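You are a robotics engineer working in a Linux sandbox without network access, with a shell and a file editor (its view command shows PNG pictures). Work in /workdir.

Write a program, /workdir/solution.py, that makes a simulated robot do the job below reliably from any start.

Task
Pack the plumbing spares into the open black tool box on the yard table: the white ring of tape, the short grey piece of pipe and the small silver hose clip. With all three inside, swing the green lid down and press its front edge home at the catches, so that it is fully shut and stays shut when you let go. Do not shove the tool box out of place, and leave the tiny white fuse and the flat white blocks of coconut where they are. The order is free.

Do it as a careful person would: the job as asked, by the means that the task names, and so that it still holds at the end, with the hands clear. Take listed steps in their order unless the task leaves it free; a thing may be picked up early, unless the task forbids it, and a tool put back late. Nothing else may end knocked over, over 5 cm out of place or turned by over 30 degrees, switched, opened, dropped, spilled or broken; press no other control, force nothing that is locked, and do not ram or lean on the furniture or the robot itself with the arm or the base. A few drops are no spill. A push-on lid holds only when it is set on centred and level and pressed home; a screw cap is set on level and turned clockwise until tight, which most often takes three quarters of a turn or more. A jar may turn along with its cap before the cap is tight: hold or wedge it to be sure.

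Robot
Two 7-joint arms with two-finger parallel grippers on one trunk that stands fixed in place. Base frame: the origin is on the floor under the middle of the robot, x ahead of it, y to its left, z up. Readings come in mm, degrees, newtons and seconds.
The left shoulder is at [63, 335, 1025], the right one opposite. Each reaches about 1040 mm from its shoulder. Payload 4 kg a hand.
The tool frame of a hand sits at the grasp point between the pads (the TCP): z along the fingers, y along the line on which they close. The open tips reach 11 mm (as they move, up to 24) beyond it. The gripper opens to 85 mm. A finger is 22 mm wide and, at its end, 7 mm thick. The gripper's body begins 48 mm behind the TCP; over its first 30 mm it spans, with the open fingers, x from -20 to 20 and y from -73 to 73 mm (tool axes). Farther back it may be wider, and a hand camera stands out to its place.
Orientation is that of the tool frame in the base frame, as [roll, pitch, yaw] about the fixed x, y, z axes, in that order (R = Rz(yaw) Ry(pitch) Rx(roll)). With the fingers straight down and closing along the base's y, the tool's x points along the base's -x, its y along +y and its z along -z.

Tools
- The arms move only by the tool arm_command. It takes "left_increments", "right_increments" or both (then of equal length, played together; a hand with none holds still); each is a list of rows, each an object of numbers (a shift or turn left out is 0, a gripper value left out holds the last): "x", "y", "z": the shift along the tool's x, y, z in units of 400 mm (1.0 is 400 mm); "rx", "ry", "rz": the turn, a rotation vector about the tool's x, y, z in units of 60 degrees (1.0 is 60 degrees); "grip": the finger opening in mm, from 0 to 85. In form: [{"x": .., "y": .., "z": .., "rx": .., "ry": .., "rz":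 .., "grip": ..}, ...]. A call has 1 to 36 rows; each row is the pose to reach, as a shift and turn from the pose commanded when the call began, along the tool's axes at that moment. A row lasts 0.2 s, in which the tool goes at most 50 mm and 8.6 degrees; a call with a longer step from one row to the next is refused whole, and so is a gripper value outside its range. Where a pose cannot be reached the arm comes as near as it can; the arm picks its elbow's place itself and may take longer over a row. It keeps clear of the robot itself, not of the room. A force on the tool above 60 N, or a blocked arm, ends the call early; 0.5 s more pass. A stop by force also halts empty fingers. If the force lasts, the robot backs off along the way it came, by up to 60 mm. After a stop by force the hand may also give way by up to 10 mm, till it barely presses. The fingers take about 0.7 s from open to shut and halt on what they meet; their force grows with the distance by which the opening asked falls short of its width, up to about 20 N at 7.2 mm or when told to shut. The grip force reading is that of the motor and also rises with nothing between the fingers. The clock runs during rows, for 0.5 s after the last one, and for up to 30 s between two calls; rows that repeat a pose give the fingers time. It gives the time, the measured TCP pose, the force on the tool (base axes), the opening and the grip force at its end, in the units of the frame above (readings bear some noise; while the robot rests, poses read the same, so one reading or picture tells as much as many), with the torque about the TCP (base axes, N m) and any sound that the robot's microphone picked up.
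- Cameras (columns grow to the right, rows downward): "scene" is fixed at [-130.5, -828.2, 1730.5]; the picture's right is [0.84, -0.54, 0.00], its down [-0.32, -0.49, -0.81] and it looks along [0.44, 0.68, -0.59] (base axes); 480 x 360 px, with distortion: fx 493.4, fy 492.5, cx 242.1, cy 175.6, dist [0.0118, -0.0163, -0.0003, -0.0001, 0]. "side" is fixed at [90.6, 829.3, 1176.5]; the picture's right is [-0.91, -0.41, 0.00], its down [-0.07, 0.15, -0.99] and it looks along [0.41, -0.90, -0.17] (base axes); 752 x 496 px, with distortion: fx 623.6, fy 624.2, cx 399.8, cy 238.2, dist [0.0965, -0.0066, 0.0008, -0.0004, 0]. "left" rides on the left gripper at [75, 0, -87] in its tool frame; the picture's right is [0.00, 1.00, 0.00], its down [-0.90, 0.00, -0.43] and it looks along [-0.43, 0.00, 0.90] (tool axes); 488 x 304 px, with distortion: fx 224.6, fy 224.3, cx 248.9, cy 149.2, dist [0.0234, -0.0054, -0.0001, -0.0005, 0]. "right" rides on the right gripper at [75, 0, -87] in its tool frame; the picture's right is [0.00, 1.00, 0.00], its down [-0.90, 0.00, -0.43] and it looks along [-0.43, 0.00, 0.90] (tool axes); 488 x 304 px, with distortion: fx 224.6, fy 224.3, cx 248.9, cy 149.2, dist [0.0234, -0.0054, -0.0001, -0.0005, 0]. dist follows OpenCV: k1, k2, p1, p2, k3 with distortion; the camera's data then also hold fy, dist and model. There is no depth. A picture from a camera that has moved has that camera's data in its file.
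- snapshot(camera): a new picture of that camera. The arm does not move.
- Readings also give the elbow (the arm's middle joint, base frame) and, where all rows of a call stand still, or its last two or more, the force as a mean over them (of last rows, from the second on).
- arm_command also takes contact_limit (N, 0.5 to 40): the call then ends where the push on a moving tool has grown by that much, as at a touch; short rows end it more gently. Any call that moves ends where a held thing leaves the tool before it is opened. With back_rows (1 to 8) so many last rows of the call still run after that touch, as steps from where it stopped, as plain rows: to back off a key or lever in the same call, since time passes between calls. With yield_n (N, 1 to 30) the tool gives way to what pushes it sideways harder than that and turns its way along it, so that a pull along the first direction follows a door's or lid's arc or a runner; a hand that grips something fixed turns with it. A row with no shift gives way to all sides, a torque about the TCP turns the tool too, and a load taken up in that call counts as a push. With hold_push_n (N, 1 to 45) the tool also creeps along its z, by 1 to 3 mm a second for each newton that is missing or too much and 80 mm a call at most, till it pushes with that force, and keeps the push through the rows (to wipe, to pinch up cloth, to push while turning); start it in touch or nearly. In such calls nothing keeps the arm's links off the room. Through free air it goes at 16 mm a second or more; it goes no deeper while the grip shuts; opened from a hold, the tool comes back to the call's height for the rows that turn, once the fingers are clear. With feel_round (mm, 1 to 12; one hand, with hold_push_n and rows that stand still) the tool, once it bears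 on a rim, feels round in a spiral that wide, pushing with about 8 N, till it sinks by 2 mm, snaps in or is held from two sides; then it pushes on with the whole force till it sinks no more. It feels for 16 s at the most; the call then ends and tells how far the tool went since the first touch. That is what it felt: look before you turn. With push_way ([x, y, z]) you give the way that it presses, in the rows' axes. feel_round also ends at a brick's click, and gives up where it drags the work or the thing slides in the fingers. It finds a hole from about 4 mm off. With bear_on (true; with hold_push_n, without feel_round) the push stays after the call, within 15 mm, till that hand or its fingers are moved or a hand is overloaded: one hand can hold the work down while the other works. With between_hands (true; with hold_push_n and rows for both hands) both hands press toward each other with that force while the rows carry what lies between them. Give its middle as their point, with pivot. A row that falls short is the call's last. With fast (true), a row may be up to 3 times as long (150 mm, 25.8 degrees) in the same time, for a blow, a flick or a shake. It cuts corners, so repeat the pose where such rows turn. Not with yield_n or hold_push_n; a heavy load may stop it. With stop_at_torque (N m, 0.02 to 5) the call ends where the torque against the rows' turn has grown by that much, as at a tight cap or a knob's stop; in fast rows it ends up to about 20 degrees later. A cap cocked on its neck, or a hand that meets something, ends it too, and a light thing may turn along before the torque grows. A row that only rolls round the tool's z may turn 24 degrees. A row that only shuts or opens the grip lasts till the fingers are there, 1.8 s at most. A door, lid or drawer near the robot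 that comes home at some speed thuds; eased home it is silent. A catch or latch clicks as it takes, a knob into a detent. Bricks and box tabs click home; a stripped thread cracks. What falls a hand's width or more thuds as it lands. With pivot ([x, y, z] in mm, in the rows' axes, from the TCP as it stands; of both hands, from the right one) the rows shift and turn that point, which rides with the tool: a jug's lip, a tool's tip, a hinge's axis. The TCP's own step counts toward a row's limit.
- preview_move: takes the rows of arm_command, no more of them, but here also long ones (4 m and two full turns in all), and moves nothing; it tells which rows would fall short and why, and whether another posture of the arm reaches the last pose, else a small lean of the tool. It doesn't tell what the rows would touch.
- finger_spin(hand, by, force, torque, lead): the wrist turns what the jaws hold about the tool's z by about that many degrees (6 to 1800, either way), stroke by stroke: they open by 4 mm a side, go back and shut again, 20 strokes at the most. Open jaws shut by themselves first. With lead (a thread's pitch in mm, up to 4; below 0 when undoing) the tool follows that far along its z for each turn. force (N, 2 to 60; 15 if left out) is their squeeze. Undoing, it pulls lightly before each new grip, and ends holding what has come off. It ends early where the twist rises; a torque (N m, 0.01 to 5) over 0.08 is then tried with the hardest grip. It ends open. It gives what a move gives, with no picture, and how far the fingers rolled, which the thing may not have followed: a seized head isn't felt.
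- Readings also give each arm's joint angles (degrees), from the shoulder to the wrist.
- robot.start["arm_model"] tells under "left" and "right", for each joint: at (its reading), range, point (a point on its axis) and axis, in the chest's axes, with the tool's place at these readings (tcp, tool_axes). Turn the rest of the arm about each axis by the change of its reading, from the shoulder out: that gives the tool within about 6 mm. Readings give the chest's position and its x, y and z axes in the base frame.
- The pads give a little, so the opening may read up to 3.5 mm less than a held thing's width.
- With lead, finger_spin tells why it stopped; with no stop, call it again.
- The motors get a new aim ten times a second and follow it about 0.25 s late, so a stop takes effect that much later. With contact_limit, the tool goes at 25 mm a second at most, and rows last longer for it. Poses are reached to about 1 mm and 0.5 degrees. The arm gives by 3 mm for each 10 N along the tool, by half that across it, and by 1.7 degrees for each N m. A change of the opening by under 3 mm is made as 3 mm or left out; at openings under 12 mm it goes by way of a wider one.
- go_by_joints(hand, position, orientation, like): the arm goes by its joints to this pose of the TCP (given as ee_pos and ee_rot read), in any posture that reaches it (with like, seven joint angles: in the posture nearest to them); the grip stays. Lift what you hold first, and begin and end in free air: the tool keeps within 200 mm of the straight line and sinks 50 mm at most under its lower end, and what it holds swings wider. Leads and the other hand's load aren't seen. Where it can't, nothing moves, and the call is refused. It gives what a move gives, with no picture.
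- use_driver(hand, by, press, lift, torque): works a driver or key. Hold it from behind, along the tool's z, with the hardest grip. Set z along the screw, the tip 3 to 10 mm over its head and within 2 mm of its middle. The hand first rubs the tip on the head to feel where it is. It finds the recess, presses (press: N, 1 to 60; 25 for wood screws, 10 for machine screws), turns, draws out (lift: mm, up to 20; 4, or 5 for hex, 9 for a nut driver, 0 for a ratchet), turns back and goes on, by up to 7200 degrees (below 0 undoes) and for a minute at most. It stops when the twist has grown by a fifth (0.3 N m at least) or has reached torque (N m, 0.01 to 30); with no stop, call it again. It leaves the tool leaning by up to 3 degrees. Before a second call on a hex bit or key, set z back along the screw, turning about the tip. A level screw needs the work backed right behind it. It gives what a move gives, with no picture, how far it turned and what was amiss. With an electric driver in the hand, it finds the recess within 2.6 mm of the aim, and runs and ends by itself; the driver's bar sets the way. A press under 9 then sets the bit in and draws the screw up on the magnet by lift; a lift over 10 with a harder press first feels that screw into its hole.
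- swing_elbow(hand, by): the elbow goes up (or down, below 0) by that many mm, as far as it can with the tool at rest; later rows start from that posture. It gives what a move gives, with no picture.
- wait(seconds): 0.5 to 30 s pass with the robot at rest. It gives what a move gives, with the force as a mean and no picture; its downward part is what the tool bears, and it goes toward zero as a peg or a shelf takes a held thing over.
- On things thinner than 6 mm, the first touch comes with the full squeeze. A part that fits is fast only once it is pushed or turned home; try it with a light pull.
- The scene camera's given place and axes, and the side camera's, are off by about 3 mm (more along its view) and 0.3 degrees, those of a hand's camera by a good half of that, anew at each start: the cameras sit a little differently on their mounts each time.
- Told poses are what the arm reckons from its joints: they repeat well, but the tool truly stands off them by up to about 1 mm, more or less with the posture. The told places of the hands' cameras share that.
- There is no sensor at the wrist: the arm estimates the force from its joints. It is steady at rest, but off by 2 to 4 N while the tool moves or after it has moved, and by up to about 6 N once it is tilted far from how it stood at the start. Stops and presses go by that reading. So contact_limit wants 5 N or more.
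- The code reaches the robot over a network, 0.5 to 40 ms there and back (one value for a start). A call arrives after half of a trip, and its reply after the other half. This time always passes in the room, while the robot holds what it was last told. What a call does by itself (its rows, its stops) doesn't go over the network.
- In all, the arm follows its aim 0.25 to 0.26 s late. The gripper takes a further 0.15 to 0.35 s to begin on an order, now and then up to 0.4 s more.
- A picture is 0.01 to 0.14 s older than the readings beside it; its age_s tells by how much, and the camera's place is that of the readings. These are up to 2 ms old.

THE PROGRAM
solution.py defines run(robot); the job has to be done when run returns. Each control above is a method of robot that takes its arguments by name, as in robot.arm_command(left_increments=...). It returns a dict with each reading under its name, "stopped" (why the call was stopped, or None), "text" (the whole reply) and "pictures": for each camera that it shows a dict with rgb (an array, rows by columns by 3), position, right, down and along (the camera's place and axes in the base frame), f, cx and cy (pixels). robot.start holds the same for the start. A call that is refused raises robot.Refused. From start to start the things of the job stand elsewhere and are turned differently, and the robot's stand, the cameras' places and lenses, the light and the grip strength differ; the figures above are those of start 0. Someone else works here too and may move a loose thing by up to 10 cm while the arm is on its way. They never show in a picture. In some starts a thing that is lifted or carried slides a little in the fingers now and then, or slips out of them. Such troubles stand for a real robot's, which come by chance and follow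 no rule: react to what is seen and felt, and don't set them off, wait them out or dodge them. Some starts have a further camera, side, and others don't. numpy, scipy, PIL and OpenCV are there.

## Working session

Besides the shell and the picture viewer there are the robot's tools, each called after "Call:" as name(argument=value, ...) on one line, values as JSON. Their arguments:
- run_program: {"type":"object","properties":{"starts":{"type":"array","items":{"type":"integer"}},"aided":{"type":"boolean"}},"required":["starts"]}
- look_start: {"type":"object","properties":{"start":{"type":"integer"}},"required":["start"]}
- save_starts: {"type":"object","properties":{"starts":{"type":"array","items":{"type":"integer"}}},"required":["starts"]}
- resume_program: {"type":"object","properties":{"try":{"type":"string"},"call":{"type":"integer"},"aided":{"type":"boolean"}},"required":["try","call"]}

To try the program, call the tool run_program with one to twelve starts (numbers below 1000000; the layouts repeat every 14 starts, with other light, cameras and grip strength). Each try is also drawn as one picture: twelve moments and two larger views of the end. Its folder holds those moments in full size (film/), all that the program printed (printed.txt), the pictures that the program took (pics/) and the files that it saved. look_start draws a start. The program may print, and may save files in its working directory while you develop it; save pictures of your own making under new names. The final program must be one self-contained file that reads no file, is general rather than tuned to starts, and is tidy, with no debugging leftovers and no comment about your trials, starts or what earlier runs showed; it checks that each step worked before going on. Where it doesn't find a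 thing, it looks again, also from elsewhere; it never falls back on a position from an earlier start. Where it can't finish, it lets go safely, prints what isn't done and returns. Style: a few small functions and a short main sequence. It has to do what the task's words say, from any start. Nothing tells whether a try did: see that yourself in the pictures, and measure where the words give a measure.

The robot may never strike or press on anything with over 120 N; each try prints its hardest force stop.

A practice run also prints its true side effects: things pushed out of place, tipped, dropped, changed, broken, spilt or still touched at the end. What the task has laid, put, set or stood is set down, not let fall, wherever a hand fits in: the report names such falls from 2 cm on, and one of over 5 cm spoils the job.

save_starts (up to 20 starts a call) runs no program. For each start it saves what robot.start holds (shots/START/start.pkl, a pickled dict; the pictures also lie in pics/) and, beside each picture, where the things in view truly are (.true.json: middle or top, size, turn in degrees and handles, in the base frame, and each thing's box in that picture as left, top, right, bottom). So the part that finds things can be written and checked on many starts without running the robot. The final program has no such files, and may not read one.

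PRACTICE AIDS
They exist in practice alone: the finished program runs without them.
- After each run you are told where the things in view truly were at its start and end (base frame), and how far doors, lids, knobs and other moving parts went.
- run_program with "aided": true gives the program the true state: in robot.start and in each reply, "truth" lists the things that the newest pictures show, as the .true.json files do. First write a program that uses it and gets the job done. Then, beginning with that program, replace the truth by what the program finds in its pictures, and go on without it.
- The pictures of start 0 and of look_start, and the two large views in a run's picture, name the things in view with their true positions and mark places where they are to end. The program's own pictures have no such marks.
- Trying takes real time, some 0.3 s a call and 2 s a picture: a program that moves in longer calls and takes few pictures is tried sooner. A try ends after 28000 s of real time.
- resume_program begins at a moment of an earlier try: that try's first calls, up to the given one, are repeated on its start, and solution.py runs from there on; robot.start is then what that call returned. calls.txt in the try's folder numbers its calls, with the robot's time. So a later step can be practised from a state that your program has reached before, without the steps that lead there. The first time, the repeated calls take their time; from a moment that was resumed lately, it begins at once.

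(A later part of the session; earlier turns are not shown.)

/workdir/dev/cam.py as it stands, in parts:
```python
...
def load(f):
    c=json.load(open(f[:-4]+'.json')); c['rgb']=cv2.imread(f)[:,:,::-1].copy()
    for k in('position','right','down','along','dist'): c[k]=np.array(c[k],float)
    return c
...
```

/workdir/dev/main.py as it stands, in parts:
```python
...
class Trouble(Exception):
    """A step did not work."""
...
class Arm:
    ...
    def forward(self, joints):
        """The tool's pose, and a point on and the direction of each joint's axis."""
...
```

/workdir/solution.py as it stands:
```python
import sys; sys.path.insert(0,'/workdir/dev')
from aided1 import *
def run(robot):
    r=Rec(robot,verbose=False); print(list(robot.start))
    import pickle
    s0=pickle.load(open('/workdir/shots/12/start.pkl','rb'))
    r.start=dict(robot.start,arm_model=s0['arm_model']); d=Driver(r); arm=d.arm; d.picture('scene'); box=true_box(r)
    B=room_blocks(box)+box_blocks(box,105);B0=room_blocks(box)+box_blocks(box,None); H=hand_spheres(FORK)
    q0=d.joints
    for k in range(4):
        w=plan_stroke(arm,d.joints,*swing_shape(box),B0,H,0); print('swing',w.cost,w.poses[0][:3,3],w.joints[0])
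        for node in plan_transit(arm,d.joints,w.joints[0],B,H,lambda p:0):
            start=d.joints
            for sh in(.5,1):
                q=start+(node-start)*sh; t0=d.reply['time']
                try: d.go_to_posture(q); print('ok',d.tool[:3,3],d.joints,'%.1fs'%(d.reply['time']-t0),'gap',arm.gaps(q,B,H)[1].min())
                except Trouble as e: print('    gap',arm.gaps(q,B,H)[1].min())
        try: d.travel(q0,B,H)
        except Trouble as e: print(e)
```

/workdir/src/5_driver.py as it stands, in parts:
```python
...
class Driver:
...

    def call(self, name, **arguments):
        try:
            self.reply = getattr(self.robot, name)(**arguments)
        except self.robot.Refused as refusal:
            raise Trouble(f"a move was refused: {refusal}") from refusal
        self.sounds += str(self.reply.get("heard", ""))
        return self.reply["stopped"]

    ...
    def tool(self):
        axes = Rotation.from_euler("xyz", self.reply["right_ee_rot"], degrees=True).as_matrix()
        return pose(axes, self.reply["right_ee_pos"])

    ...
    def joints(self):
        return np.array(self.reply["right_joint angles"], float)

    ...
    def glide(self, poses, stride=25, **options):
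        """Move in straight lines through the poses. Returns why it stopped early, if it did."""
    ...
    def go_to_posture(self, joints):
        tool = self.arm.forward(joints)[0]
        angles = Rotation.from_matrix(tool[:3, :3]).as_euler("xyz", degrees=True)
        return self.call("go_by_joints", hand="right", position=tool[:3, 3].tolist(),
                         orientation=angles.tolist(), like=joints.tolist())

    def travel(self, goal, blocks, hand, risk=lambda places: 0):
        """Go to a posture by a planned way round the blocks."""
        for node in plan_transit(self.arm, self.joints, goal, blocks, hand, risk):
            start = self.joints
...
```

```bash
cd /workdir; cat dev/aided1.py dev/rec.py dev/cam.py dev/mont.py dev/build.sh dev/t_plan.py; ls runs dev view | head -120
```

```text
import sys; sys.path.insert(0,'/workdir/dev')
from main import *
from rec import Rec
np.set_printoptions(precision=1,suppress=True,linewidth=200)
NAME={TAPE:'tape roll',PIPE:'pipe socket',CLIP:'hose clip'}
def true_box(r):
    L=r.truth['tool box lid']; ax=unit(np.array(L['axis'])); yaw=np.radians(r.truth['tool box']['yaw']); ax=unit(ax-np.array([np.cos(yaw),np.sin(yaw),0]))
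    f=np.cross(Z,ax); return pose(np.column_stack([f,np.cross(Z,f),Z]),L['pivot'])
def clutter(r,skip):
    B=[]
    for rep in [r.start]+[l[2] for l in r.log]:
        pass
    for n,t in r.truth.items():
        if n!=skip and 'size' in t and n!='tool box':
            h=np.array(t['size'])/2; B.append(block(shift(*t['centre'])@turn(Z,t['yaw']),-h,h))
    return B
def job(r):
    d=Driver(r); arm=d.arm; d.park_left_arm(); box=true_box(r)
    B=room_blocks(box)+box_blocks(box,105); H=hand_spheres(85)
    near=carried(box,vector([0,206],0,0))[:,0].min()
    for x,y in((near-150,-110),(near-150,70)):
        st=plan_stroke(arm,d.joints,*look_shape(vector(x,y,720),340,B),B,H); d.travel(st.joints[0],B,H); d.picture()
    taken=[]
    st=plan_stroke(arm,d.joints,*set_down_shape(box,PIPE,[]),B,hand_spheres(44)); wanted=-np.degrees(np.arcsin(st.poses[0][2,0])); print('wanted tilt',wanted,st.cost)
    for kind in(PIPE,TAPE,CLIP):
      for attempt in range(4):
        try:
            op=2*kind.radius+18; H=hand_spheres(op); t=r.truth[NAME[kind]]; spot=vector(*t['centre'][:2],720); C=clutter(r,NAME[kind])
            g=plan_stroke(arm,d.joints,*grasp_shape(spot,2*kind.radius,wanted),B+C,H); print(kind.name,'grasp',spot,g.cost)
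            d.grip(op); d.travel(g.joints[-1],B+C,H); d.picture(); d.picture('scene')
            if np.linalg.norm(np.array(r.truth[NAME[kind]]['centre'][:2])-spot[:2])>3: print('MOVED',r.truth[NAME[kind]]); continue
            d.glide(g.poses[-2:2:-1]); d.picture()
            if np.linalg.norm(np.array(r.truth[NAME[kind]]['centre'][:2])-spot[:2])>3: print('MOVED late',r.truth[NAME[kind]]); d.glide(g.poses[4:]); continue
            d.glide(g.poses[2:0:-1],stride=8,contact_limit=8)
            d.glide([g.poses[0],shift(0,0,-9)@g.poses[0]],stride=2,contact_limit=6)
            drop=(tip_reach(2*kind.radius)-tip_reach(op))*-g.poses[0][2,2]
            print('touch err',d.tool[2,3]-(g.poses[0][2,3]-TIP_GAP-drop))
            d.glide([g.poses[0]]); d.grip(0); d.picture(); d.glide(g.poses[1:]); print('held',d.width); d.picture()
            if d.width<5: raise Trouble('empty')
            p=plan_stroke(arm,d.joints,*set_down_shape(box,kind,taken,g.poses[0]),B,H); print('place',p.cost,p.poses[0][:3,3])
            d.travel(p.joints[-1],B+C,np.r_[H,[(0,0,12,kind.radius+4,15)]],lambda P:(np.maximum(min(spot[1],p.poses[0][1,3])-20-P[...,1],0)/25+(P[...,2]-720)/300).mean(-1)); d.picture()
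            if d.glide(p.poses[-2:0:-1]): raise Trouble('stopped')
            d.picture('side' if 'side' in r.start['pictures'] else 'scene')
            d.glide([p.poses[0],shift(0,0,-8)@p.poses[0]],stride=2.5,contact_limit=6); print('floor err',d.tool[2,3]-p.poses[0][2,3]+TIP_GAP)
            d.glide([shift(0,0,1)@d.tool]); d.grip(op); d.glide(p.poses[1:]); d.picture(); taken.append(p.poses[0][:3,3]); print('now',r.truth[NAME[kind]])
            break
        except Trouble as e:
            print('TROUBLE',e); d.picture(); d.picture('scene'); print(r.truth[NAME[kind]])
    B0=room_blocks(box)+box_blocks(box,None); H=hand_spheres(FORK)
    w=plan_stroke(arm,d.joints,*swing_shape(box),B0,H,0); print('swing',w.cost); d.grip(FORK); d.travel(w.joints[0],B,H); d.picture()
    def lid(): d.picture('scene'); print('   lid',r.truth['tool box lid']['now'],r.truth['tool box']['centre'])
    d.glide(w.poses[1:4],stride=8,contact_limit=8); lid(); d.picture()
    for a,b in((4,9),(9,12),(12,17),(17,21)):
        d.glide(w.poses[a:b],stride=12); lid()
    d.picture(); d.glide(w.poses[21:],stride=4); lid(); d.picture()
    B=room_blocks(box)+box_blocks(box,2); H=hand_spheres(0); d.grip(0)
    v=-np.sign(box[1,1])*CATCH
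    w=plan_stroke(arm,d.joints,*press_shape(box,v),room_blocks(box)+box_blocks(box,0),H); d.travel(w.joints[-1],B,H); d.picture()
    d.glide(w.poses[-2:0:-1])
    for lim in(5,10,15):
        d.glide([shift(0,0,-10)@w.poses[0]],stride=1.5,contact_limit=lim); print('press z',d.tool[2,3]-w.poses[0][2,3]); lid()
    d.glide(w.poses[1:]); lid()
def run(robot):
    r=Rec(robot,verbose=VERB)
    try: job(r)
    finally: r.save()
VERB=False
import pickle, numpy as np, time
class Rec:
    """logging proxy round the robot"""
    def __init__(s,robot,verbose=True):
        s._r=robot; s.start=robot.start; s.Refused=robot.Refused; s.log=[('start',{},robot.start)]; s.truth={}; s.verbose=verbose; s._note(robot.start); s.n=0
    def _note(s,rep):
        for t in rep.get('truth',[]) or []: s.truth[t['name']]=t
    def __getattr__(s,name):
        def f(**kw):
            try: rep=getattr(s._r,name)(**kw)
            except s.Refused as e:
                print('   REFUSED',name,e,{k:np.round(v).tolist() for k,v in kw.items() if k in('position','orientation','like')}); raise
            s.n+=1; s._note(rep); s.log.append((name,kw,rep))
            if 'right_ee_pos' in rep:
                ex={k:v for k,v in rep.items() if not k.startswith(('left_','right_','chest','right joints','left joints','stopped in')) and k not in('text','time','truth','pictures') and v}
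                dev=''
                if name=='go_by_joints' and kw['hand']=='right':
                    d=np.abs(np.array(rep['right_joint angles'])-kw['like']).max()
                    if d>3: dev='JOINT DEV %.0f'%d
                if s.verbose or ex or dev: print('  [%d] %.0fs'%(s.n,rep['time']),name[:5],rep['right_ee_pos'],'F',rep['right_ft_force'],'w',rep['right_gripper_width'],dev,str(ex)[:200] if ex else '')
            return rep
        return f
    def save(s): pickle.dump(s.log,open('log.pkl','wb'))
import numpy as np, cv2, json, pickle, glob
def project(c,P):
    P=np.asarray(P,float); d=P-np.asarray(c['position']); z=d@np.asarray(c['along'])
    z=np.maximum(z,1e-3)
    x=d@np.asarray(c['right'])/z; y=d@np.asarray(c['down'])/z
    k1,k2,p1,p2,k3=c['dist']; r=np.minimum(x*x+y*y,2.5); g=1+k1*r+k2*r*r+k3*r**3
    xd=x*g+2*p1*x*y+p2*(r+2*x*x); yd=y*g+p1*(r+2*y*y)+2*p2*x*y
    return np.stack([c['cx']+c['f']*xd,c['cy']+c['fy']*yd],-1)
def ray(c,uv):
    K=np.array([[c['f'],0,c['cx']],[0,c['fy'],c['cy']],[0,0,1.]])
    n=cv2.undistortPoints(np.asarray(uv,float).reshape(-1,1,2),K,np.asarray(c['dist'],float)).reshape(-1,2)
    return n[:,:1]*np.asarray(c['right'])+n[:,1:]*np.asarray(c['down'])+np.asarray(c['along'])
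def on_plane(c,uv,z):
    d=ray(c,uv); p=np.asarray(c['position']); return p+d*((z-p[2])/d[:,2:])
def load(f):
    c=json.load(open(f[:-4]+'.json')); c['rgb']=cv2.imread(f)[:,:,::-1].copy()
    for k in('position','right','down','along','dist'): c[k]=np.array(c[k],float)
    return c
def truth(s):
    T={}
    for f in glob.glob(f'/workdir/shots/{s%14}/pics/*.true.json'):
        for t in json.load(open(f))['things']: T[t['name']]=t
    return T
def boxframe(s):
    T=truth(s); piv=np.array(T['tool box lid']['pivot']); ax=np.array(T['tool box lid']['axis']); ax/=np.linalg.norm(ax)
    yaw=np.radians(T['tool box']['yaw']); a2=-np.array([np.cos(yaw),np.sin(yaw),0]); ax=(ax+a2)/np.linalg.norm(ax+a2)
    f=np.cross([0,0,1.],ax); return piv,f,np.cross([0,0,1.],f)
import sys,cv2,numpy as np
def mont(files,out,cols,scale=1.0,labels=None):
    ims=[]
    for i,f in enumerate(files):
        im=cv2.imread(f) if isinstance(f,str) else f
        if im is None: continue
        im=cv2.resize(im,None,fx=scale,fy=scale,interpolation=cv2.INTER_CUBIC if scale>1 else cv2.INTER_AREA)
        l=labels[i] if labels else (f[-28:] if isinstance(f,str) else str(i))
        cv2.putText(im,l,(3,12),0,0.4,(0,255,255),1)
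        ims.append(im)
    h=max(i.shape[0] for i in ims);w=max(i.shape[1] for i in ims)
    rows=(len(ims)+cols-1)//cols
    M=np.zeros((rows*h,cols*w,3),np.uint8)
    for k,im in enumerate(ims):
        M[(k//cols)*h:(k//cols)*h+im.shape[0],(k%cols)*w:(k%cols)*w+im.shape[1]]=im
    cv2.imwrite(out,M)
if __name__=='__main__':
    mont(sys.argv[4:],sys.argv[1],int(sys.argv[2]),float(sys.argv[3]))
#!/bin/bash
cd /workdir; cat src/*.py > dev/main.py
import sys,time; sys.path.insert(0,'/workdir/dev')
from main import *
import cam,pickle
np.set_printoptions(precision=0,suppress=True,linewidth=200)
def desc(arm,st,blocks,hand,i=0):
    P=st.poses[i]; _,g=arm.gaps(st.joints,blocks,hand)
    return f'c={st.cost:5.1f} gap hand {g[:,:-12].min():.2f} arm {g[:,-12:].min():.2f} p={P[:3,3]} tilt={np.degrees(np.arccos(-P[2,2])):.0f} hd={np.degrees(np.arctan2(P[1,2],P[0,2])):.0f} q={st.joints[i]}'
for s in map(int,sys.argv[1:]):
    d=pickle.load(open(f'shots/{s}/start.pkl','rb')); arm=Arm(d,'right'); now=np.array(d['right_joint angles'])
    piv,f,l=cam.boxframe(s); box=pose(np.column_stack([f,l,Z]),piv); T=cam.truth(s)
    B=room_blocks(box)+box_blocks(box,105); taken=[]
    print('==',s,'near' if f[0]>0 else 'far',piv)
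    for n,k in(('pipe socket',PIPE),('hose clip',CLIP)):
        t=time.time()
        try:
            spot=np.array(T[n]['centre'][:2]+[720.]); H=hand_spheres(2*k.radius+16)
            g=plan_stroke(arm,now,*grasp_shape(spot,2*k.radius),B,H); print(' grasp',desc(arm,g,B,H))
            p=plan_stroke(arm,g.joints[-1],*set_down_shape(box,g.poses[0],k,taken),B,H); print(' place',desc(arm,p,B,H),'tip',int(np.degrees(np.arccos(min(1,p.poses[0][2,:3]@g.poses[0][2,:3])))),carried(np.linalg.inv(box),p.poses[:1,:3,3])[0]); taken.append(p.poses[0][:3,3])
            t1=time.time(); w=plan_transit(arm,g.joints[-1],p.joints[-1],B,H,lambda p:0); print('   via',*arm.forward(w)[0][:,:3,3],'%.1f %.1f'%(t1-t,time.time()-t1))
        except Trouble as e: print(' FAIL',n,e)
    try:
        t=time.time(); B=room_blocks(box)+box_blocks(box,None); H=hand_spheres(FORK)
        w=plan_stroke(arm,now,*swing_shape(box),B,H,0); print(' swing',desc(arm,w,B,H,3)); print('      ',desc(arm,w,B,H,-3),'%.1f'%(time.time()-t))
        B=room_blocks(box)+box_blocks(box,0); H=hand_spheres(0)
        for v in(-CATCH,CATCH):
            w=plan_stroke(arm,w.joints[-1],*press_shape(box,v),B,H); print(' press',desc(arm,w,B,H))
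    except Trouble as e: print(' FAIL',e)
dev:
__pycache__
aided1.py
build.sh
cam.py
kin0.py
lib0.py
main.py
mont.py
ov.py
plat.py
rec.py
room.py
summ.py
t_plan.py
wall.py

runs:
002_start0
003_start0
004_start0
004_start12
005_start12

view:
a.png
b.png
```

```bash
cd /workdir; python - <<'E'
import re
s=open('src/5_driver.py').read()
s=s.replace('''    def call(self, name, **arguments):
        try:
            self.reply = getattr(self.robot, name)(**arguments)
        except self.robot.Refused as refusal:
            raise Trouble(f"a move was refused: {refusal}") from refusal
''','''    def call(self, name, **arguments):
        self.reply = getattr(self.robot, name)(**arguments)
''')
s=s.replace('''        return self.call("go_by_joints", hand="right", position=tool[:3, 3].tolist(),
                         orientation=angles.tolist(), like=joints.tolist())
''','''        try:
            return self.call("go_by_joints", hand="right", position=tool[:3, 3].tolist(),
                             orientation=angles.tolist(), like=joints.tolist())
        except self.robot.Refused:
            return self.glide(self.arm.forward(np.linspace(self.joints, joints, 7)[1:])[0], stride=40)
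''')
open('src/5_driver.py','w').write(s)
E
dev/build.sh; cp dev/aided1.py solution.py
```

```text
(no output)
```

Call:
run_program(starts=[1,4,8,12], aided=true)

```text
start 1: the program ran to its end; ended at 186 s after 136 calls; force stops 0; side effects: none; picture: runs/006_start1/film.png
truly, at the start (base frame, mm): tape roll middle [461.0, -158.0, 726.0], turned -93.0 degrees; tool box middle [688.0, 30.0, 781.0], turned -90.0 degrees; pipe socket middle [553.0, -78.0, 735.0], turned -21.0 degrees; hose clip middle [389.0, -46.0, 724.0], turned 21.0 degrees; tool box lid middle [862.0, 30.0, 937.0], turned to 105.0 degrees (shut 0.0, open 105.0); coconut piece middle [418.0, 150.0, 728.0], turned -167.0 degrees; coconut piece middle [418.0, 80.0, 728.0], turned 167.0 degrees
truly, at the end (base frame, mm): tape roll middle [676.0, -92.0, 730.0], turned -170.0 degrees; tool box middle [686.0, 30.0, 781.0], turned -90.0 degrees; pipe socket middle [737.0, -23.0, 739.0], turned -8.0 degrees; hose clip middle [678.0, 2.0, 728.0], turned 89.0 degrees; tool box lid middle [685.0, 30.0, 887.0], turned to -0.0 degrees (shut 0.0, open 105.0); coconut piece middle [498.0, 80.0, 728.0], turned -164.0 degrees; coconut piece middle [418.0, 80.0, 728.0], turned 167.0 degrees; coconut piece middle [498.0, 150.0, 728.0], turned -173.0 degrees; coconut piece middle [418.0, 150.0, 728.0], turned -167.0 degrees
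truly, parts that move: tool box lid turns from 0 (shut) to 105 (open) degrees: 105 at the start, -0 to 105 on the way, -0 at the end; grater switch turns from 0 (shut) to 50 (open) degrees: -0 at the start, -0 to -0 on the way, -0 at the end
  746.9]
  [59] 76s go_by [679.0, -98.6, 921.4] F [-1.5, 0.3, -0.8] w 46.7 JOINT DEV 3 
  [63] 82s arm_c [677.1, -93.1, 746.8] F [0.4, -0.9, 0.2] w 46.7  {'stopped': "stopped in row 14 (right hand): the force on the tool changed by as much as was asked; the commanded pose now lies on the row's line, as far along as the tool got"}
floor err 1.4292210690583715
now {'name': 'tape roll', 'centre': [678.0, -92.0, 730.0], 'size': [48.0, 48.0, 12.0], 'yaw': -170.0, 'tilt': 0, 'foot_top_z': [724.0, 736.0]}
hose clip grasp [389. -46. 720.] 0.5679688424350832
  [78] 102s arm_c [388.2, -46.2, 743.9] F [-1.1, -1.2, 1.9] w 38.7  {'stopped': "stopped in row 11 (right hand): the force on the tool changed by as much as was asked; the commanded pose now lies on the row's line, as far along as the tool got"}
touch err -0.09309306871875833
held 24.0
place 1.0981527311887542 [678.7   3.3 751.9]
  [85] 111s go_by [551.3, 109.4, 886.7] F [-0.2, -0.9, -0.9] w 24.0 JOINT DEV 6 
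  [86] 113s go_by [674.3, 96.0, 869.2] F [0.5, 0.1, -1.2] w 24.0 JOINT DEV 11 
  [87] 115s go_by [718.2, 109.9, 879.3] F [0.0, -0.9, -2.4] w 24.0 JOINT DEV 4 
  [94] 128s arm_c [679.7, 3.6, 750.8] F [-0.5, -0.9, 0.8] w 21.8  {'stopped': "stopped in row 15 (right hand): the force on the tool changed by as much as was asked; the commanded pose now lies on the row's line, as far along as the tool got"}
floor err 0.4270452885687064
now {'name': 'hose clip', 'centre': [680.0, 2.0, 728.0], 'size': [28.0, 21.0, 9.0], 'yaw': 89.0, 'tilt': 0, 'foot_top_z': [724.0, 733.0]}
swing 1.2226656822535047
   REFUSED go_by_joints it found no way there; nothing moved {'position': [816.0, -173.0, 1096.0], 'orientation': [57.0, 28.0, 110.0], 'like': [-34.0, 99.0, -87.0, 84.0, -101.0, 35.0, -35.0]}
   lid 105.0 [687.0, 30.0, 781.0]
   lid 78.3 [686.0, 31.0, 781.0]
   lid 51.9 [686.0, 30.0, 781.0]
   lid 22.8 [686.0, 30.0, 781.0]
   lid 3.7 [686.0, 30.0, 781.0]
  [118] 168s arm_c [617.1, -219.1, 892.6] F [2.5, 1.3, -1.1] w 76.8  {'heard': 'click'}
   lid -0.0 [686.0, 30.0, 781.0]
  [128] 182s arm_c [601.1, -81.4, 924.5] F [0.3, -0.2, 2.4] w 0.0  {'stopped': "stopped in row 20 (right hand): the force on the tool changed by as much as was asked; the commanded pose now lies on the row's line, as far along as the tool got"}
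press z -4.590515650585758
   lid -0.0 [686.0, 30.0, 781.0]
press z -4.890515650585712
   lid -0.0 [686.0, 30.0, 781.0]
press z -4.890515650585712
   lid -0.0 [686.0, 30.0, 781.0]
   lid -0.0 [686.0, 30.0, 781.0]

start 4: the program ran to its end; ended at 198 s after 132 calls; force stops 0; side effects: none; picture: runs/006_start4/film.png
truly, at the start (base frame, mm): tape roll middle [351.0, 28.0, 726.0], turned -178.0 degrees; tool box middle [679.0, 131.0, 781.0], turned 113.0 degrees; pipe socket middle [448.0, 96.0, 735.0], turned -19.0 degrees; hose clip middle [463.0, 5.0, 724.0], turned 18.0 degrees; tool box lid middle [519.0, 62.0, 937.0], turned to 105.0 degrees (shut 0.0, open 105.0); coconut piece middle [358.0, 250.0, 728.0], turned -167.0 degrees; coconut piece middle [438.0, 250.0, 728.0], turned -173.0 degrees; coconut piece middle [358.0, 180.0, 728.0], turned 167.0 degrees; coconut piece middle [438.0, 180.0, 728.0], turned -164.0 degrees
truly, at the end (base frame, mm): tape roll middle [715.0, 14.0, 730.0], turned 109.0 degrees; tool box middle [680.0, 130.0, 781.0], turned 113.0 degrees; pipe socket middle [704.0, 81.0, 739.0], turned 21.0 degrees; hose clip middle [728.0, 129.0, 728.0], turned 63.0 degrees; tool box lid middle [680.0, 130.0, 887.0], turned to -0.0 degrees (shut 0.0, open 105.0)
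truly, parts that move: tool box lid turns from 0 (shut) to 105 (open) degrees: 105 at the start, -0 to 105 on the way, -0 at the end
76
  [50] 72s arm_c [351.3, 27.7, 739.8] F [2.3, 1.2, 0.6] w 65.9  {'stopped': "stopped in row 11 (right hand): the force on the tool changed by as much as was asked; the commanded pose now lies on the row's line, as far along as the tool got"}
touch err 0.1583019336541156
held 47.7
place 2.081059745065672 [713.5  15.4 749.5]
  [63] 93s arm_c [713.9, 14.7, 750.5] F [1.9, 0.2, 2.0] w 47.7  {'stopped': "stopped in row 14 (right hand): the force on the tool changed by as much as was asked; the commanded pose now lies on the row's line, as far along as the tool got"}
floor err 2.471798901186048
now {'name': 'tape roll', 'centre': [715.0, 15.0, 730.0], 'size': [48.0, 48.0, 12.0], 'yaw': 109.0, 'tilt': 0, 'foot_top_z': [724.0, 736.0]}
hose clip grasp [463.   5. 720.] 0.8083145695248232
  [78] 114s arm_c [460.8, 2.2, 745.2] F [1.8, -1.7, 0.0] w 39.6  {'stopped': "stopped in row 11 (right hand): the force on the tool changed by as much as was asked; the commanded pose now lies on the row's line, as far along as the tool got"}
touch err -0.006010283818000062
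held 24.8
place 2.642192599359058 [725.9 119.6 750.8]
  [91] 137s arm_c [726.1, 119.3, 752.7] F [1.7, -0.8, 1.0] w 24.8  {'stopped': "stopped in row 17 (right hand): the force on the tool changed by as much as was asked; the commanded pose now lies on the row's line, as far along as the tool got"}
floor err 3.430508185818667
now {'name': 'hose clip', 'centre': [728.0, 130.0, 728.0], 'size': [28.0, 21.0, 9.0], 'yaw': 63.0, 'tilt': 0, 'foot_top_z': [724.0, 733.0]}
swing 3.5494206096271697
   REFUSED go_by_joints it found no way there; nothing moved {'position': [596.0, -192.0, 990.0], 'orientation': [-35.0, 72.0, 60.0], 'like': [-43.0, 92.0, -68.0, 70.0, -28.0, 77.0, -53.0]}
   lid 105.0 [679.0, 131.0, 781.0]
   lid 76.7 [679.0, 131.0, 781.0]
   lid 53.7 [679.0, 131.0, 781.0]
   lid 22.1 [679.0, 131.0, 781.0]
   lid 4.4 [679.0, 131.0, 781.0]
  [114] 180s arm_c [822.3, -88.1, 892.9] F [4.0, -2.1, 0.8] w 76.2  {'heard': 'click'}
   lid -0.0 [679.0, 130.0, 781.0]
  [124] 194s arm_c [794.4, 59.6, 926.1] F [1.4, -1.4, 2.7] w 0.0  {'stopped': "stopped in row 19 (right hand): the force on the tool changed by as much as was asked; the commanded pose now lies on the row's line, as far along as the tool got"}
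press z -4.131084388344789
   lid -0.0 [679.0, 130.0, 781.0]
press z -4.431084388344857
   lid -0.0 [679.0, 130.0, 781.0]
press z -4.531084388344766
   lid -0.0 [680.0, 130.0, 781.0]
   lid -0.0 [680.0, 130.0, 781.0]

start 8: the program ran to its end; ended at 201 s after 133 calls; force stops 0; side effects: hose clip was dropped, not set down; hose clip was let fall 7 cm into its place; picture: runs/006_start8/film.png
truly, at the start (base frame, mm): tape roll middle [408.0, -61.0, 726.0], turned 47.0 degrees; tool box middle [794.0, 5.0, 781.0], turned 100.0 degrees; pipe socket middle [594.0, -130.0, 735.0], turned 152.0 degrees; hose clip middle [412.0, -164.0, 724.0], turned 92.0 degrees; tool box lid middle [622.0, -25.0, 937.0], turned to 105.0 degrees (shut 0.0, open 105.0)
truly, at the end (base frame, mm): tape roll middle [782.0, -6.0, 730.0], turned -5.0 degrees; tool box middle [794.0, 4.0, 781.0], turned 100.0 degrees; pipe socket middle [818.0, -28.0, 739.0], turned 145.0 degrees; hose clip middle [860.0, 28.0, 736.0], turned -61.0 degrees; tool box lid middle [795.0, 4.0, 887.0], turned to -0.0 degrees (shut 0.0, open 105.0)
truly, parts that move: tool box lid turns from 0 (shut) to 105 (open) degrees: 105 at the start, -0 to 105 on the way, -0 at the end
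 lies on the row's line, as far along as the tool got"}
floor err 31.223306388689366
now {'name': 'tape roll', 'centre': [782.0, -5.0, 730.0], 'size': [48.0, 48.0, 12.0], 'yaw': -5.0, 'tilt': 0, 'foot_top_z': [724.0, 736.0]}
hose clip grasp [ 412. -164.  720.] 0.2998138383351516
  [72] 106s go_by [438.7, -234.8, 842.8] F [-0.2, -0.3, -0.3] w 39.1 JOINT DEV 3 
  [78] 112s arm_c [415.0, -171.8, 744.5] F [-0.1, -2.6, 0.4] w 39.1  {'stopped': "stopped in row 12 (right hand): the force on the tool changed by as much as was asked; the commanded pose now lies on the row's line, as far along as the tool got"}
touch err -0.34941465708038777
held 24.3
place 2.579455837043708 [863.  -73.2 752.3]
  [85] 123s go_by [741.3, -127.7, 1111.9] F [-0.4, -0.9, 0.8] w 21.7 JOINT DEV 4 
  [89] 129s arm_c [852.5, -90.5, 809.6] F [0.3, -1.2, 0.6] w 0.0  {'stopped': 'stopped in row 10 (right hand): the held thing left the tool; the commanded pose is now the measured one'}
TROUBLE stopped
{'name': 'hose clip', 'centre': [860.0, 29.0, 736.0], 'size': [28.0, 21.0, 9.0], 'yaw': -61.0, 'tilt': 93, 'foot_top_z': [720.0, 752.0]}
TROUBLE the hand does not fit or reach there
{'name': 'hose clip', 'centre': [861.0, 28.0, 736.0], 'size': [28.0, 21.0, 9.0], 'yaw': -61.0, 'tilt': 90, 'foot_top_z': [720.0, 751.0]}
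TROUBLE the hand does not fit or reach there
{'name': 'hose clip', 'centre': [861.0, 28.0, 736.0], 'size': [28.0, 21.0, 9.0], 'yaw': -61.0, 'tilt': 90, 'foot_top_z': [720.0, 751.0]}
TROUBLE the hand does not fit or reach there
{'name': 'hose clip', 'centre': [861.0, 28.0, 736.0], 'size': [28.0, 21.0, 9.0], 'yaw': -61.0, 'tilt': 90, 'foot_top_z': [720.0, 751.0]}
swing 2.4323285559826346
  [100] 160s go_by [800.2, -170.0, 938.3] F [-0.2, -0.4, 0.8] w 76.4 JOINT DEV 3 
  [101] 164s go_by [730.4, -254.2, 969.5] F [0.6, 0.3, -0.4] w 76.4 JOINT DEV 45 
  [102] 165s go_by [661.2, -297.5, 989.3] F [0.9, 0.0, 0.5] w 76.4 JOINT DEV 39 
   lid 105.0 [794.0, 5.0, 781.0]
   lid 76.3 [794.0, 5.0, 781.0]
   lid 53.1 [794.0, 5.0, 781.0]
   lid 23.7 [794.0, 4.0, 781.0]
   lid 4.1 [794.0, 5.0, 781.0]
  [116] 181s arm_c [909.1, -236.5, 892.0] F [0.3, 1.2, 1.3] w 76.4  {'heard': 'click'}
   lid -0.0 [794.0, 4.0, 781.0]
  [123] 190s go_by [888.0, -91.6, 1000.7] F [-0.6, -0.6, 0.8] w 0.0 JOINT DEV 5 
press z -5.098964075811637
   lid -0.0 [794.0, 4.0, 781.0]
press z -5.198964075811659
   lid -0.0 [794.0, 4.0, 781.0]
press z -5.298964075811568
   lid -0.0 [794.0, 4.0, 781.0]
   lid -0.0 [794.0, 4.0, 781.0]

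start 12: the program ran to its end; ended at 184 s after 135 calls; force stops 0; side effects: none; picture: runs/006_start12/film.png
truly, at the start (base frame, mm): tape roll middle [357.0, 164.0, 726.0], turned 40.0 degrees; tool box middle [684.0, 143.0, 781.0], turned -90.0 degrees; pipe socket middle [476.0, -3.0, 735.0], turned -156.0 degrees; hose clip middle [468.0, 130.0, 724.0], turned -52.0 degrees; tool box lid middle [859.0, 142.0, 937.0], turned to 105.0 degrees (shut 0.0, open 105.0); grating roller middle [605.0, 500.0, 905.0], turned to 0.0 degrees (shut 0.0, open 360.0); coconut piece middle [400.0, 238.0, 728.0], turned 167.0 degrees; coconut piece middle [400.0, 308.0, 728.0], turned -167.0 degrees
truly, at the end (base frame, mm): tape roll middle [653.0, 73.0, 730.0], turned 158.0 degrees; tool box middle [681.0, 143.0, 781.0], turned -91.0 degrees; pipe socket middle [701.0, 27.0, 739.0], turned 165.0 degrees; hose clip middle [717.0, 90.0, 728.0], turned 98.0 degrees; tool box lid middle [680.0, 143.0, 887.0], turned to -0.0 degrees (shut 0.0, open 105.0); coconut piece middle [480.0, 238.0, 728.0], turned -164.0 degrees; coconut piece middle [400.0, 238.0, 728.0], turned 167.0 degrees; coconut piece middle [480.0, 308.0, 728.0], turned -173.0 degrees; grating roller middle [605.0, 500.0, 905.0], turned to 0.0 degrees (shut 0.0, open 360.0); coconut piece middle [400.0, 308.0, 728.0], turned -167.0 degrees
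truly, parts that move: tool box lid turns from 0 (shut) to 105 (open) degrees: 105 at the start, -0 to 105 on the way, -0 at the end; grating roller turns from 0 (shut) to 360 (open) degrees: 0 at the start, 0 to 0 on the way, 0 at the end
.939505142161077 [657.3  71.1 750.1]
  [63] 85s go_by [662.9, 39.1, 924.3] F [-1.4, 0.3, 1.7] w 44.4 JOINT DEV 6 
  [67] 91s arm_c [656.9, 71.4, 749.3] F [-0.3, -1.0, 2.4] w 44.0  {'stopped': "stopped in row 15 (right hand): the force on the tool changed by as much as was asked; the commanded pose now lies on the row's line, as far along as the tool got"}
floor err 0.7292959186792132
now {'name': 'tape roll', 'centre': [656.0, 72.0, 730.0], 'size': [48.0, 48.0, 12.0], 'yaw': 158.0, 'tilt': 0, 'foot_top_z': [724.0, 736.0]}
hose clip grasp [468. 130. 720.] 0.3929672121492932
  [82] 110s arm_c [469.5, 131.7, 744.5] F [-0.4, -1.0, 2.0] w 38.8  {'stopped': "stopped in row 11 (right hand): the force on the tool changed by as much as was asked; the commanded pose now lies on the row's line, as far along as the tool got"}
touch err 0.19925540038207146
held 28.4
place 0.6143632104100576 [721.5  89.7 751.9]
  [90] 124s go_by [605.3, 113.8, 888.9] F [-2.1, -0.6, 0.2] w 28.4 JOINT DEV 4 
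  [91] 126s go_by [687.0, 79.7, 926.8] F [-0.6, -0.5, -0.7] w 28.4 JOINT DEV 4 
  [95] 133s arm_c [721.9, 89.9, 751.6] F [-0.9, -1.6, 1.7] w 28.4  {'stopped': "stopped in row 15 (right hand): the force on the tool changed by as much as was asked; the commanded pose now lies on the row's line, as far along as the tool got"}
floor err 1.1895891366202704
now {'name': 'hose clip', 'centre': [721.0, 90.0, 728.0], 'size': [28.0, 21.0, 9.0], 'yaw': 99.0, 'tilt': 0, 'foot_top_z': [724.0, 733.0]}
swing 1.096767496848083
  [102] 144s go_by [777.8, -51.4, 953.7] F [1.7, 1.7, 1.5] w 76.0 JOINT DEV 3 
  [103] 146s go_by [778.6, -88.5, 985.4] F [0.4, 0.6, 1.2] w 76.0 JOINT DEV 4 
  [104] 148s go_by [819.3, -120.6, 967.4] F [0.0, 2.0, 2.3] w 76.0 JOINT DEV 4 
   lid 105.0 [684.0, 143.0, 781.0]
   lid 79.1 [681.0, 144.0, 781.0]
   lid 52.7 [681.0, 143.0, 781.0]
   lid 24.3 [681.0, 143.0, 781.0]
   lid 3.2 [681.0, 143.0, 781.0]
  [118] 166s arm_c [613.6, -107.1, 894.6] F [-0.2, 1.2, 3.7] w 76.0  {'heard': 'click'}
   lid -0.0 [681.0, 143.0, 781.0]
  [128] 180s arm_c [601.0, 26.9, 925.1] F [0.0, -1.1, 2.4] w 0.0  {'stopped': "stopped in row 20 (right hand): the force on the tool changed by as much as was asked; the commanded pose now lies on the row's line, as far along as the tool got"}
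press z -4.014651713089165
   lid -0.0 [681.0, 143.0, 781.0]
press z -4.214651713089211
   lid -0.0 [681.0, 143.0, 781.0]
press z -4.3146517130892335
   lid -0.0 [681.0, 143.0, 781.0]
   lid -0.0 [681.0, 143.0, 781.0]
```

```bash
cd /workdir; cut -c1-220 runs/006_start8/printed.txt | head -40; cat dev/summ.py; ls runs/006_start8 runs/006_start8/pics
```

```text
  [10] 15s go_by [533.6, 67.0, 964.2] F [-0.4, -1.8, -0.3] w 85.1 JOINT DEV 3 
wanted tilt -36.36989270928679 2.4799099057828435
pipe grasp [ 594. -130.  720.] 0.513047527140396
  [22] 32s arm_c [591.9, -138.1, 743.6] F [-0.3, 0.4, 1.1] w 46.4  {'stopped': "stopped in row 13 (right hand): the force on the tool changed by as much as was asked; the commanded pose now lies on the row's line, as far
touch err -0.3314680999861821
held 26.8
place 1.0718801419148005 [812.1 -44.6 752.1]
  [35] 51s arm_c [811.5, -43.7, 751.0] F [-0.5, 0.3, 1.3] w 26.8  {'stopped': "stopped in row 16 (right hand): the force on the tool changed by as much as was asked; the commanded pose now lies on the row's line, as far 
floor err 0.4269939305210073
now {'name': 'pipe socket', 'centre': [814.0, -35.0, 739.0], 'size': [28.0, 28.0, 30.0], 'yaw': 146.0, 'tilt': 0, 'foot_top_z': [724.0, 754.0]}
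tape grasp [408. -61. 720.] 0.25328501417860255
  [50] 71s arm_c [412.6, -65.4, 740.4] F [-0.2, -1.2, 0.5] w 65.9  {'stopped': "stopped in row 13 (right hand): the force on the tool changed by as much as was asked; the commanded pose now lies on the row's line, as far
touch err -0.19032630998083278
held 47.7
place 3.3772932726383393 [796.6   1.1 753.3]
  [58] 86s go_by [723.0, 15.7, 1084.2] F [0.8, -0.1, -0.1] w 47.7 JOINT DEV 4 
  [59] 88s go_by [772.3, -177.8, 928.0] F [-0.4, -0.1, 0.5] w 47.7 JOINT DEV 5 
  [63] 92s arm_c [796.1, -19.3, 783.0] F [-0.3, -1.1, 1.1] w 44.5  {'stopped': "stopped in row 5 (right hand): the force on the tool changed by as much as was asked; the commanded pose now lies on the row's line, as far 
floor err 31.223306388689366
now {'name': 'tape roll', 'centre': [782.0, -5.0, 730.0], 'size': [48.0, 48.0, 12.0], 'yaw': -5.0, 'tilt': 0, 'foot_top_z': [724.0, 736.0]}
hose clip grasp [ 412. -164.  720.] 0.2998138383351516
  [72] 106s go_by [438.7, -234.8, 842.8] F [-0.2, -0.3, -0.3] w 39.1 JOINT DEV 3 
  [78] 112s arm_c [415.0, -171.8, 744.5] F [-0.1, -2.6, 0.4] w 39.1  {'stopped': "stopped in row 12 (right hand): the force on the tool changed by as much as was asked; the commanded pose now lies on the row's line, as f
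touch err -0.34941465708038777
held 24.3
place 2.579455837043708 [863.  -73.2 752.3]
  [85] 123s go_by [741.3, -127.7, 1111.9] F [-0.4, -0.9, 0.8] w 21.7 JOINT DEV 4 
  [89] 129s arm_c [852.5, -90.5, 809.6] F [0.3, -1.2, 0.6] w 0.0  {'stopped': 'stopped in row 10 (right hand): the held thing left the tool; the commanded pose is now the measured one'}
TROUBLE stopped
{'name': 'hose clip', 'centre': [860.0, 29.0, 736.0], 'size': [28.0, 21.0, 9.0], 'yaw': -61.0, 'tilt': 93, 'foot_top_z': [720.0, 752.0]}
TROUBLE the hand does not fit or reach there
{'name': 'hose clip', 'centre': [861.0, 28.0, 736.0], 'size': [28.0, 21.0, 9.0], 'yaw': -61.0, 'tilt': 90, 'foot_top_z': [720.0, 751.0]}
TROUBLE the hand does not fit or reach there
{'name': 'hose clip', 'centre': [861.0, 28.0, 736.0], 'size': [28.0, 21.0, 9.0], 'yaw': -61.0, 'tilt': 90, 'foot_top_z': [720.0, 751.0]}
TROUBLE the hand does not fit or reach there
{'name': 'hose clip', 'centre': [861.0, 28.0, 736.0], 'size': [28.0, 21.0, 9.0], 'yaw': -61.0, 'tilt': 90, 'foot_top_z': [720.0, 751.0]}
swing 2.4323285559826346
  [100] 160s go_by [800.2, -170.0, 938.3] F [-0.2, -0.4, 0.8] w 76.4 JOINT DEV 3 
  [101] 164s go_by [730.4, -254.2, 969.5] F [0.6, 0.3, -0.4] w 76.4 JOINT DEV 45 
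  [102] 165s go_by [661.2, -297.5, 989.3] F [0.9, 0.0, 0.5] w 76.4 JOINT DEV 39 
import json,glob,pickle,sys
for s in map(int,sys.argv[1:]):
    d=pickle.load(open(f'shots/{s}/start.pkl','rb'))
    T={}
    for f in glob.glob(f'shots/{s}/pics/*.true.json'):
        for t in json.load(open(f))['things']:
            T[(t['name'],tuple(t['centre']))]=t
    print('==',s,list(d['pictures']),d['left_ee_pos'],d['right_ee_pos'],d['chest position'])
    for k in sorted(T):
        t=T[k]
        print('   ',t['name'],t['centre'],t.get('size',''),t.get('yaw',''),t.get('tilt',''),t.get('pivot',''),t.get('now',''),t.get('axis',''),t.get('handles',''))
runs/006_start8:
calls.txt
film
film.png
log.pkl
pics
printed.txt
solution.py

runs/006_start8/pics:
000_left.json
000_left.png
000_right.json
000_right.png
000_scene.json
000_scene.png
000_side.json
000_side.png
007_right.json
007_right.png
013_right.json
013_right.png
021_right.json
021_right.png
022_scene.json
022_scene.png
024_right.json
024_right.png
030_right.json
030_right.png
032_right.json
032_right.png
039_right.json
039_right.png
041_side.json
041_side.png
048_right.json
048_right.png
055_right.json
055_right.png
056_scene.json
056_scene.png
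058_right.json
058_right.png
064_right.json
064_right.png
066_right.json
066_right.png
073_right.json
073_right.png
075_side.json
075_side.png
081_right.json
081_right.png
089_right.json
089_right.png
090_scene.json
090_scene.png
092_right.json
092_right.png
098_right.json
098_right.png
100_right.json
100_right.png
106_right.json
106_right.png
109_right.json
109_right.png
110_scene.json
110_scene.png
111_right.json
111_right.png
112_scene.json
112_scene.png
113_right.json
113_right.png
114_scene.json
114_scene.png
115_right.json
115_right.png
116_scene.json
116_scene.png
123_right.json
123_right.png
126_scene.json
126_scene.png
127_right.json
127_right.png
129_scene.json
129_scene.png
131_scene.json
131_scene.png
133_scene.json
133_scene.png
135_scene.json
135_scene.png
136_right.json
136_right.png
138_scene.json
138_scene.png
139_right.json
139_right.png
145_right.json
145_right.png
149_scene.json
149_scene.png
151_scene.json
151_scene.png
153_scene.json
153_scene.png
155_scene.json
155_scene.png
```

View /workdir/runs/006_start8/film.png

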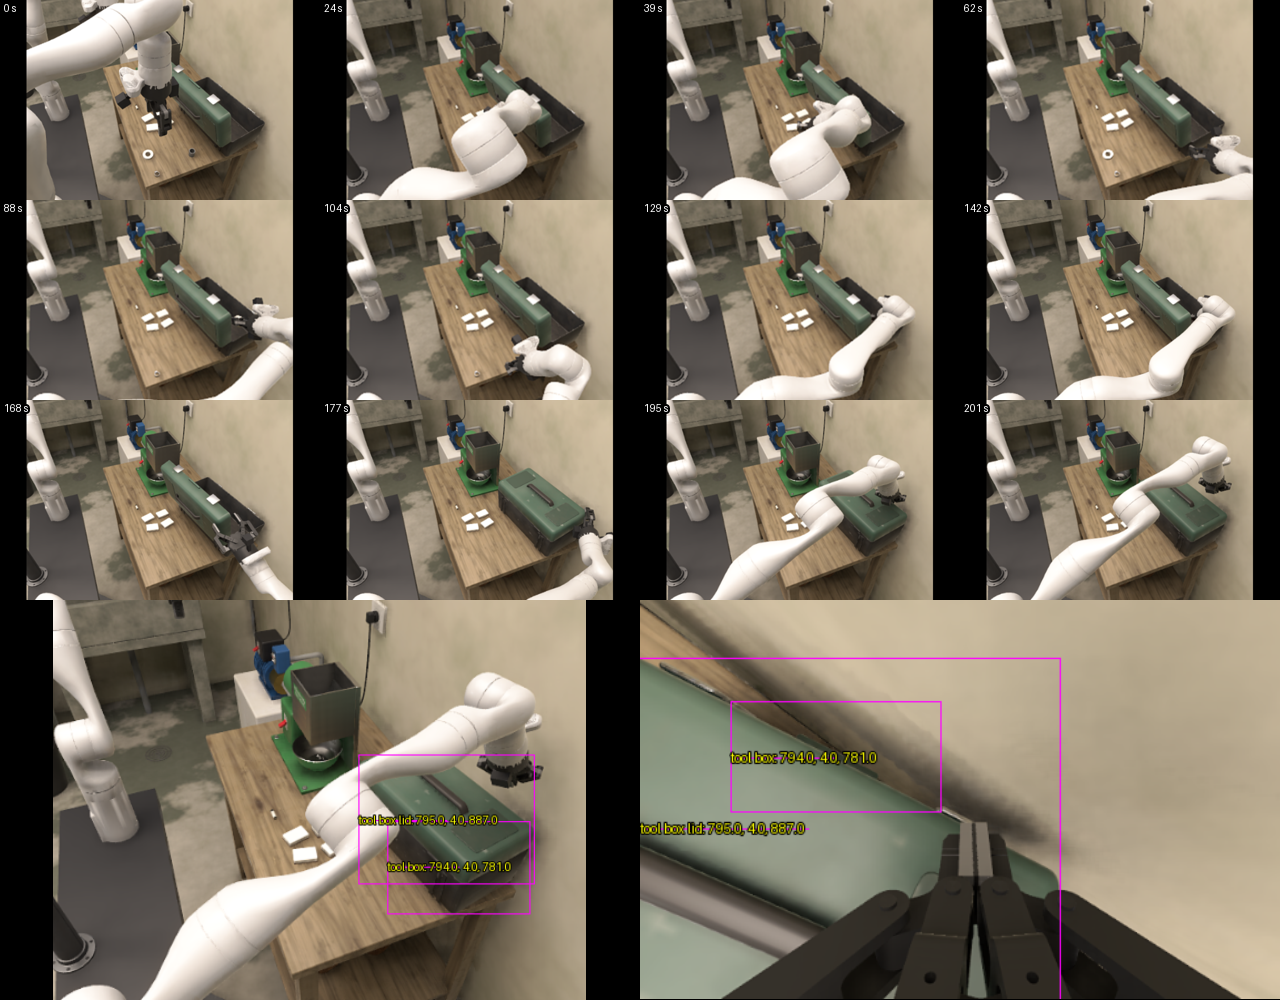

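```bash
cd /workdir; P=runs/006_start8/pics; python dev/mont.py view/a.png 3 1.0 $P/089_right.png $P/092_right.png $P/098_right.png $P/100_right.png $P/106_right.png $P/109_right.png $P/039_right.png $P/048_right.png $P/073_right.png $P/081_right.png; python - <<'E'
import pickle
L=pickle.load(open('/workdir/runs/006_start8/log.pkl','rb'))
for i in range(76,92):
    n,k,r=L[i]
    if 'right_ee_pos' in r: print(i,n,r['time'],r['right_ee_pos'],r['right_ee_rot'],r['right_gripper_width'],r['right_grip_force'],len(k.get('right_increments',[])))
    else: print(i,n,[ (t['name'],t['centre'],t.get('yaw'),t.get('tilt')) for t in r['truth'] if t['name']=='hose clip'])
print(L[89][2]['text'][:1500])
E
```

```text
76 snapshot [('hose clip', [412.0, -164.0, 724.0], 92.0, 0)]
77 arm_command 109.1 [418.3, -179.7, 759.5] [180.0, -35.6, 111.0] 39.1 0.2 5
78 arm_command 112.1 [415.0, -171.8, 744.5] [180.0, -35.6, 111.0] 39.1 0.1 13
79 arm_command 112.8 [414.6, -171.5, 747.6] [-180.0, -35.5, 111.0] 39.1 0.0 1
80 arm_command 114.1 [414.7, -171.4, 747.7] [-179.7, -35.3, 110.4] 24.3 30.2 1
81 snapshot [('hose clip', [413.0, -164.0, 725.0], 92.0, 0)]
82 arm_command 116.0 [438.6, -235.3, 842.7] [-180.0, -35.6, 111.1] 24.3 29.5 7
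83 snapshot [('hose clip', [437.0, -228.0, 820.0], 92.0, 1)]
84 go_by_joints 121.4 [519.2, -64.9, 1052.3] [161.3, -48.1, 125.9] 21.7 30.0 0
85 go_by_joints 123.4 [741.3, -127.7, 1111.9] [-144.5, -62.8, 38.9] 21.7 30.5 0
86 go_by_joints 125.6 [808.7, -116.7, 929.9] [-154.4, -40.3, 38.2] 21.3 30.0 0
87 go_by_joints 126.9 [829.3, -128.8, 926.8] [-176.9, -35.7, 53.6] 21.3 29.3 0
88 snapshot [('hose clip', [831.0, -125.0, 900.0], 55.0, 3)]
89 arm_command 129.4 [852.5, -90.5, 809.6] [-176.8, -35.8, 53.6] 0.0 22.0 12
90 snapshot [('hose clip', [860.0, 29.0, 736.0], -61.0, 95)]
91 snapshot [('hose clip', [860.0, 29.0, 736.0], -61.0, 93)]
time: 129.4
left_ee_pos: [330.0, 479.8, 1230.0]
left_ee_rot: [179.9, -0.1, 179.8]
left_ft_force: [-1.5, 0.5, 0.5]
left_moment: [-0.06, -0.35, -0.12]
left_gripper_width: 85.1
left_grip_force: 0.1
left_joint angles: [87.2, -30.2, 64.5, 72.9, 30.9, 117.6, 169.5]
left_elbow: [59.0, 536.9, 1391.9]
right_ee_pos: [852.5, -90.5, 809.6]
right_ee_rot: [-176.8, -35.8, 53.6]
right_ft_force: [0.3, -1.2, 0.6]
right_moment: [0.07, 0.13, 0.38]
right_gripper_width: 0.0
right_grip_force: 22.0
right_joint angles: [-5.9, 86.9, -85.1, 31.8, 62.6, 60.6, 34.5]
right_elbow: [476.1, -384.1, 1054.0]
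right joints allow a turn about the tool's z of: [220.0, -140.0]
chest position: [0.1, 0.1, 1024.9]
chest axes: [[1.0, 0.0, 0.0], [0.0, 1.0, 0.0], [0.0, 0.0, 1.0]]
stopped in row 10 (right hand): the held thing left the tool; the commanded pose is now the measured one
```

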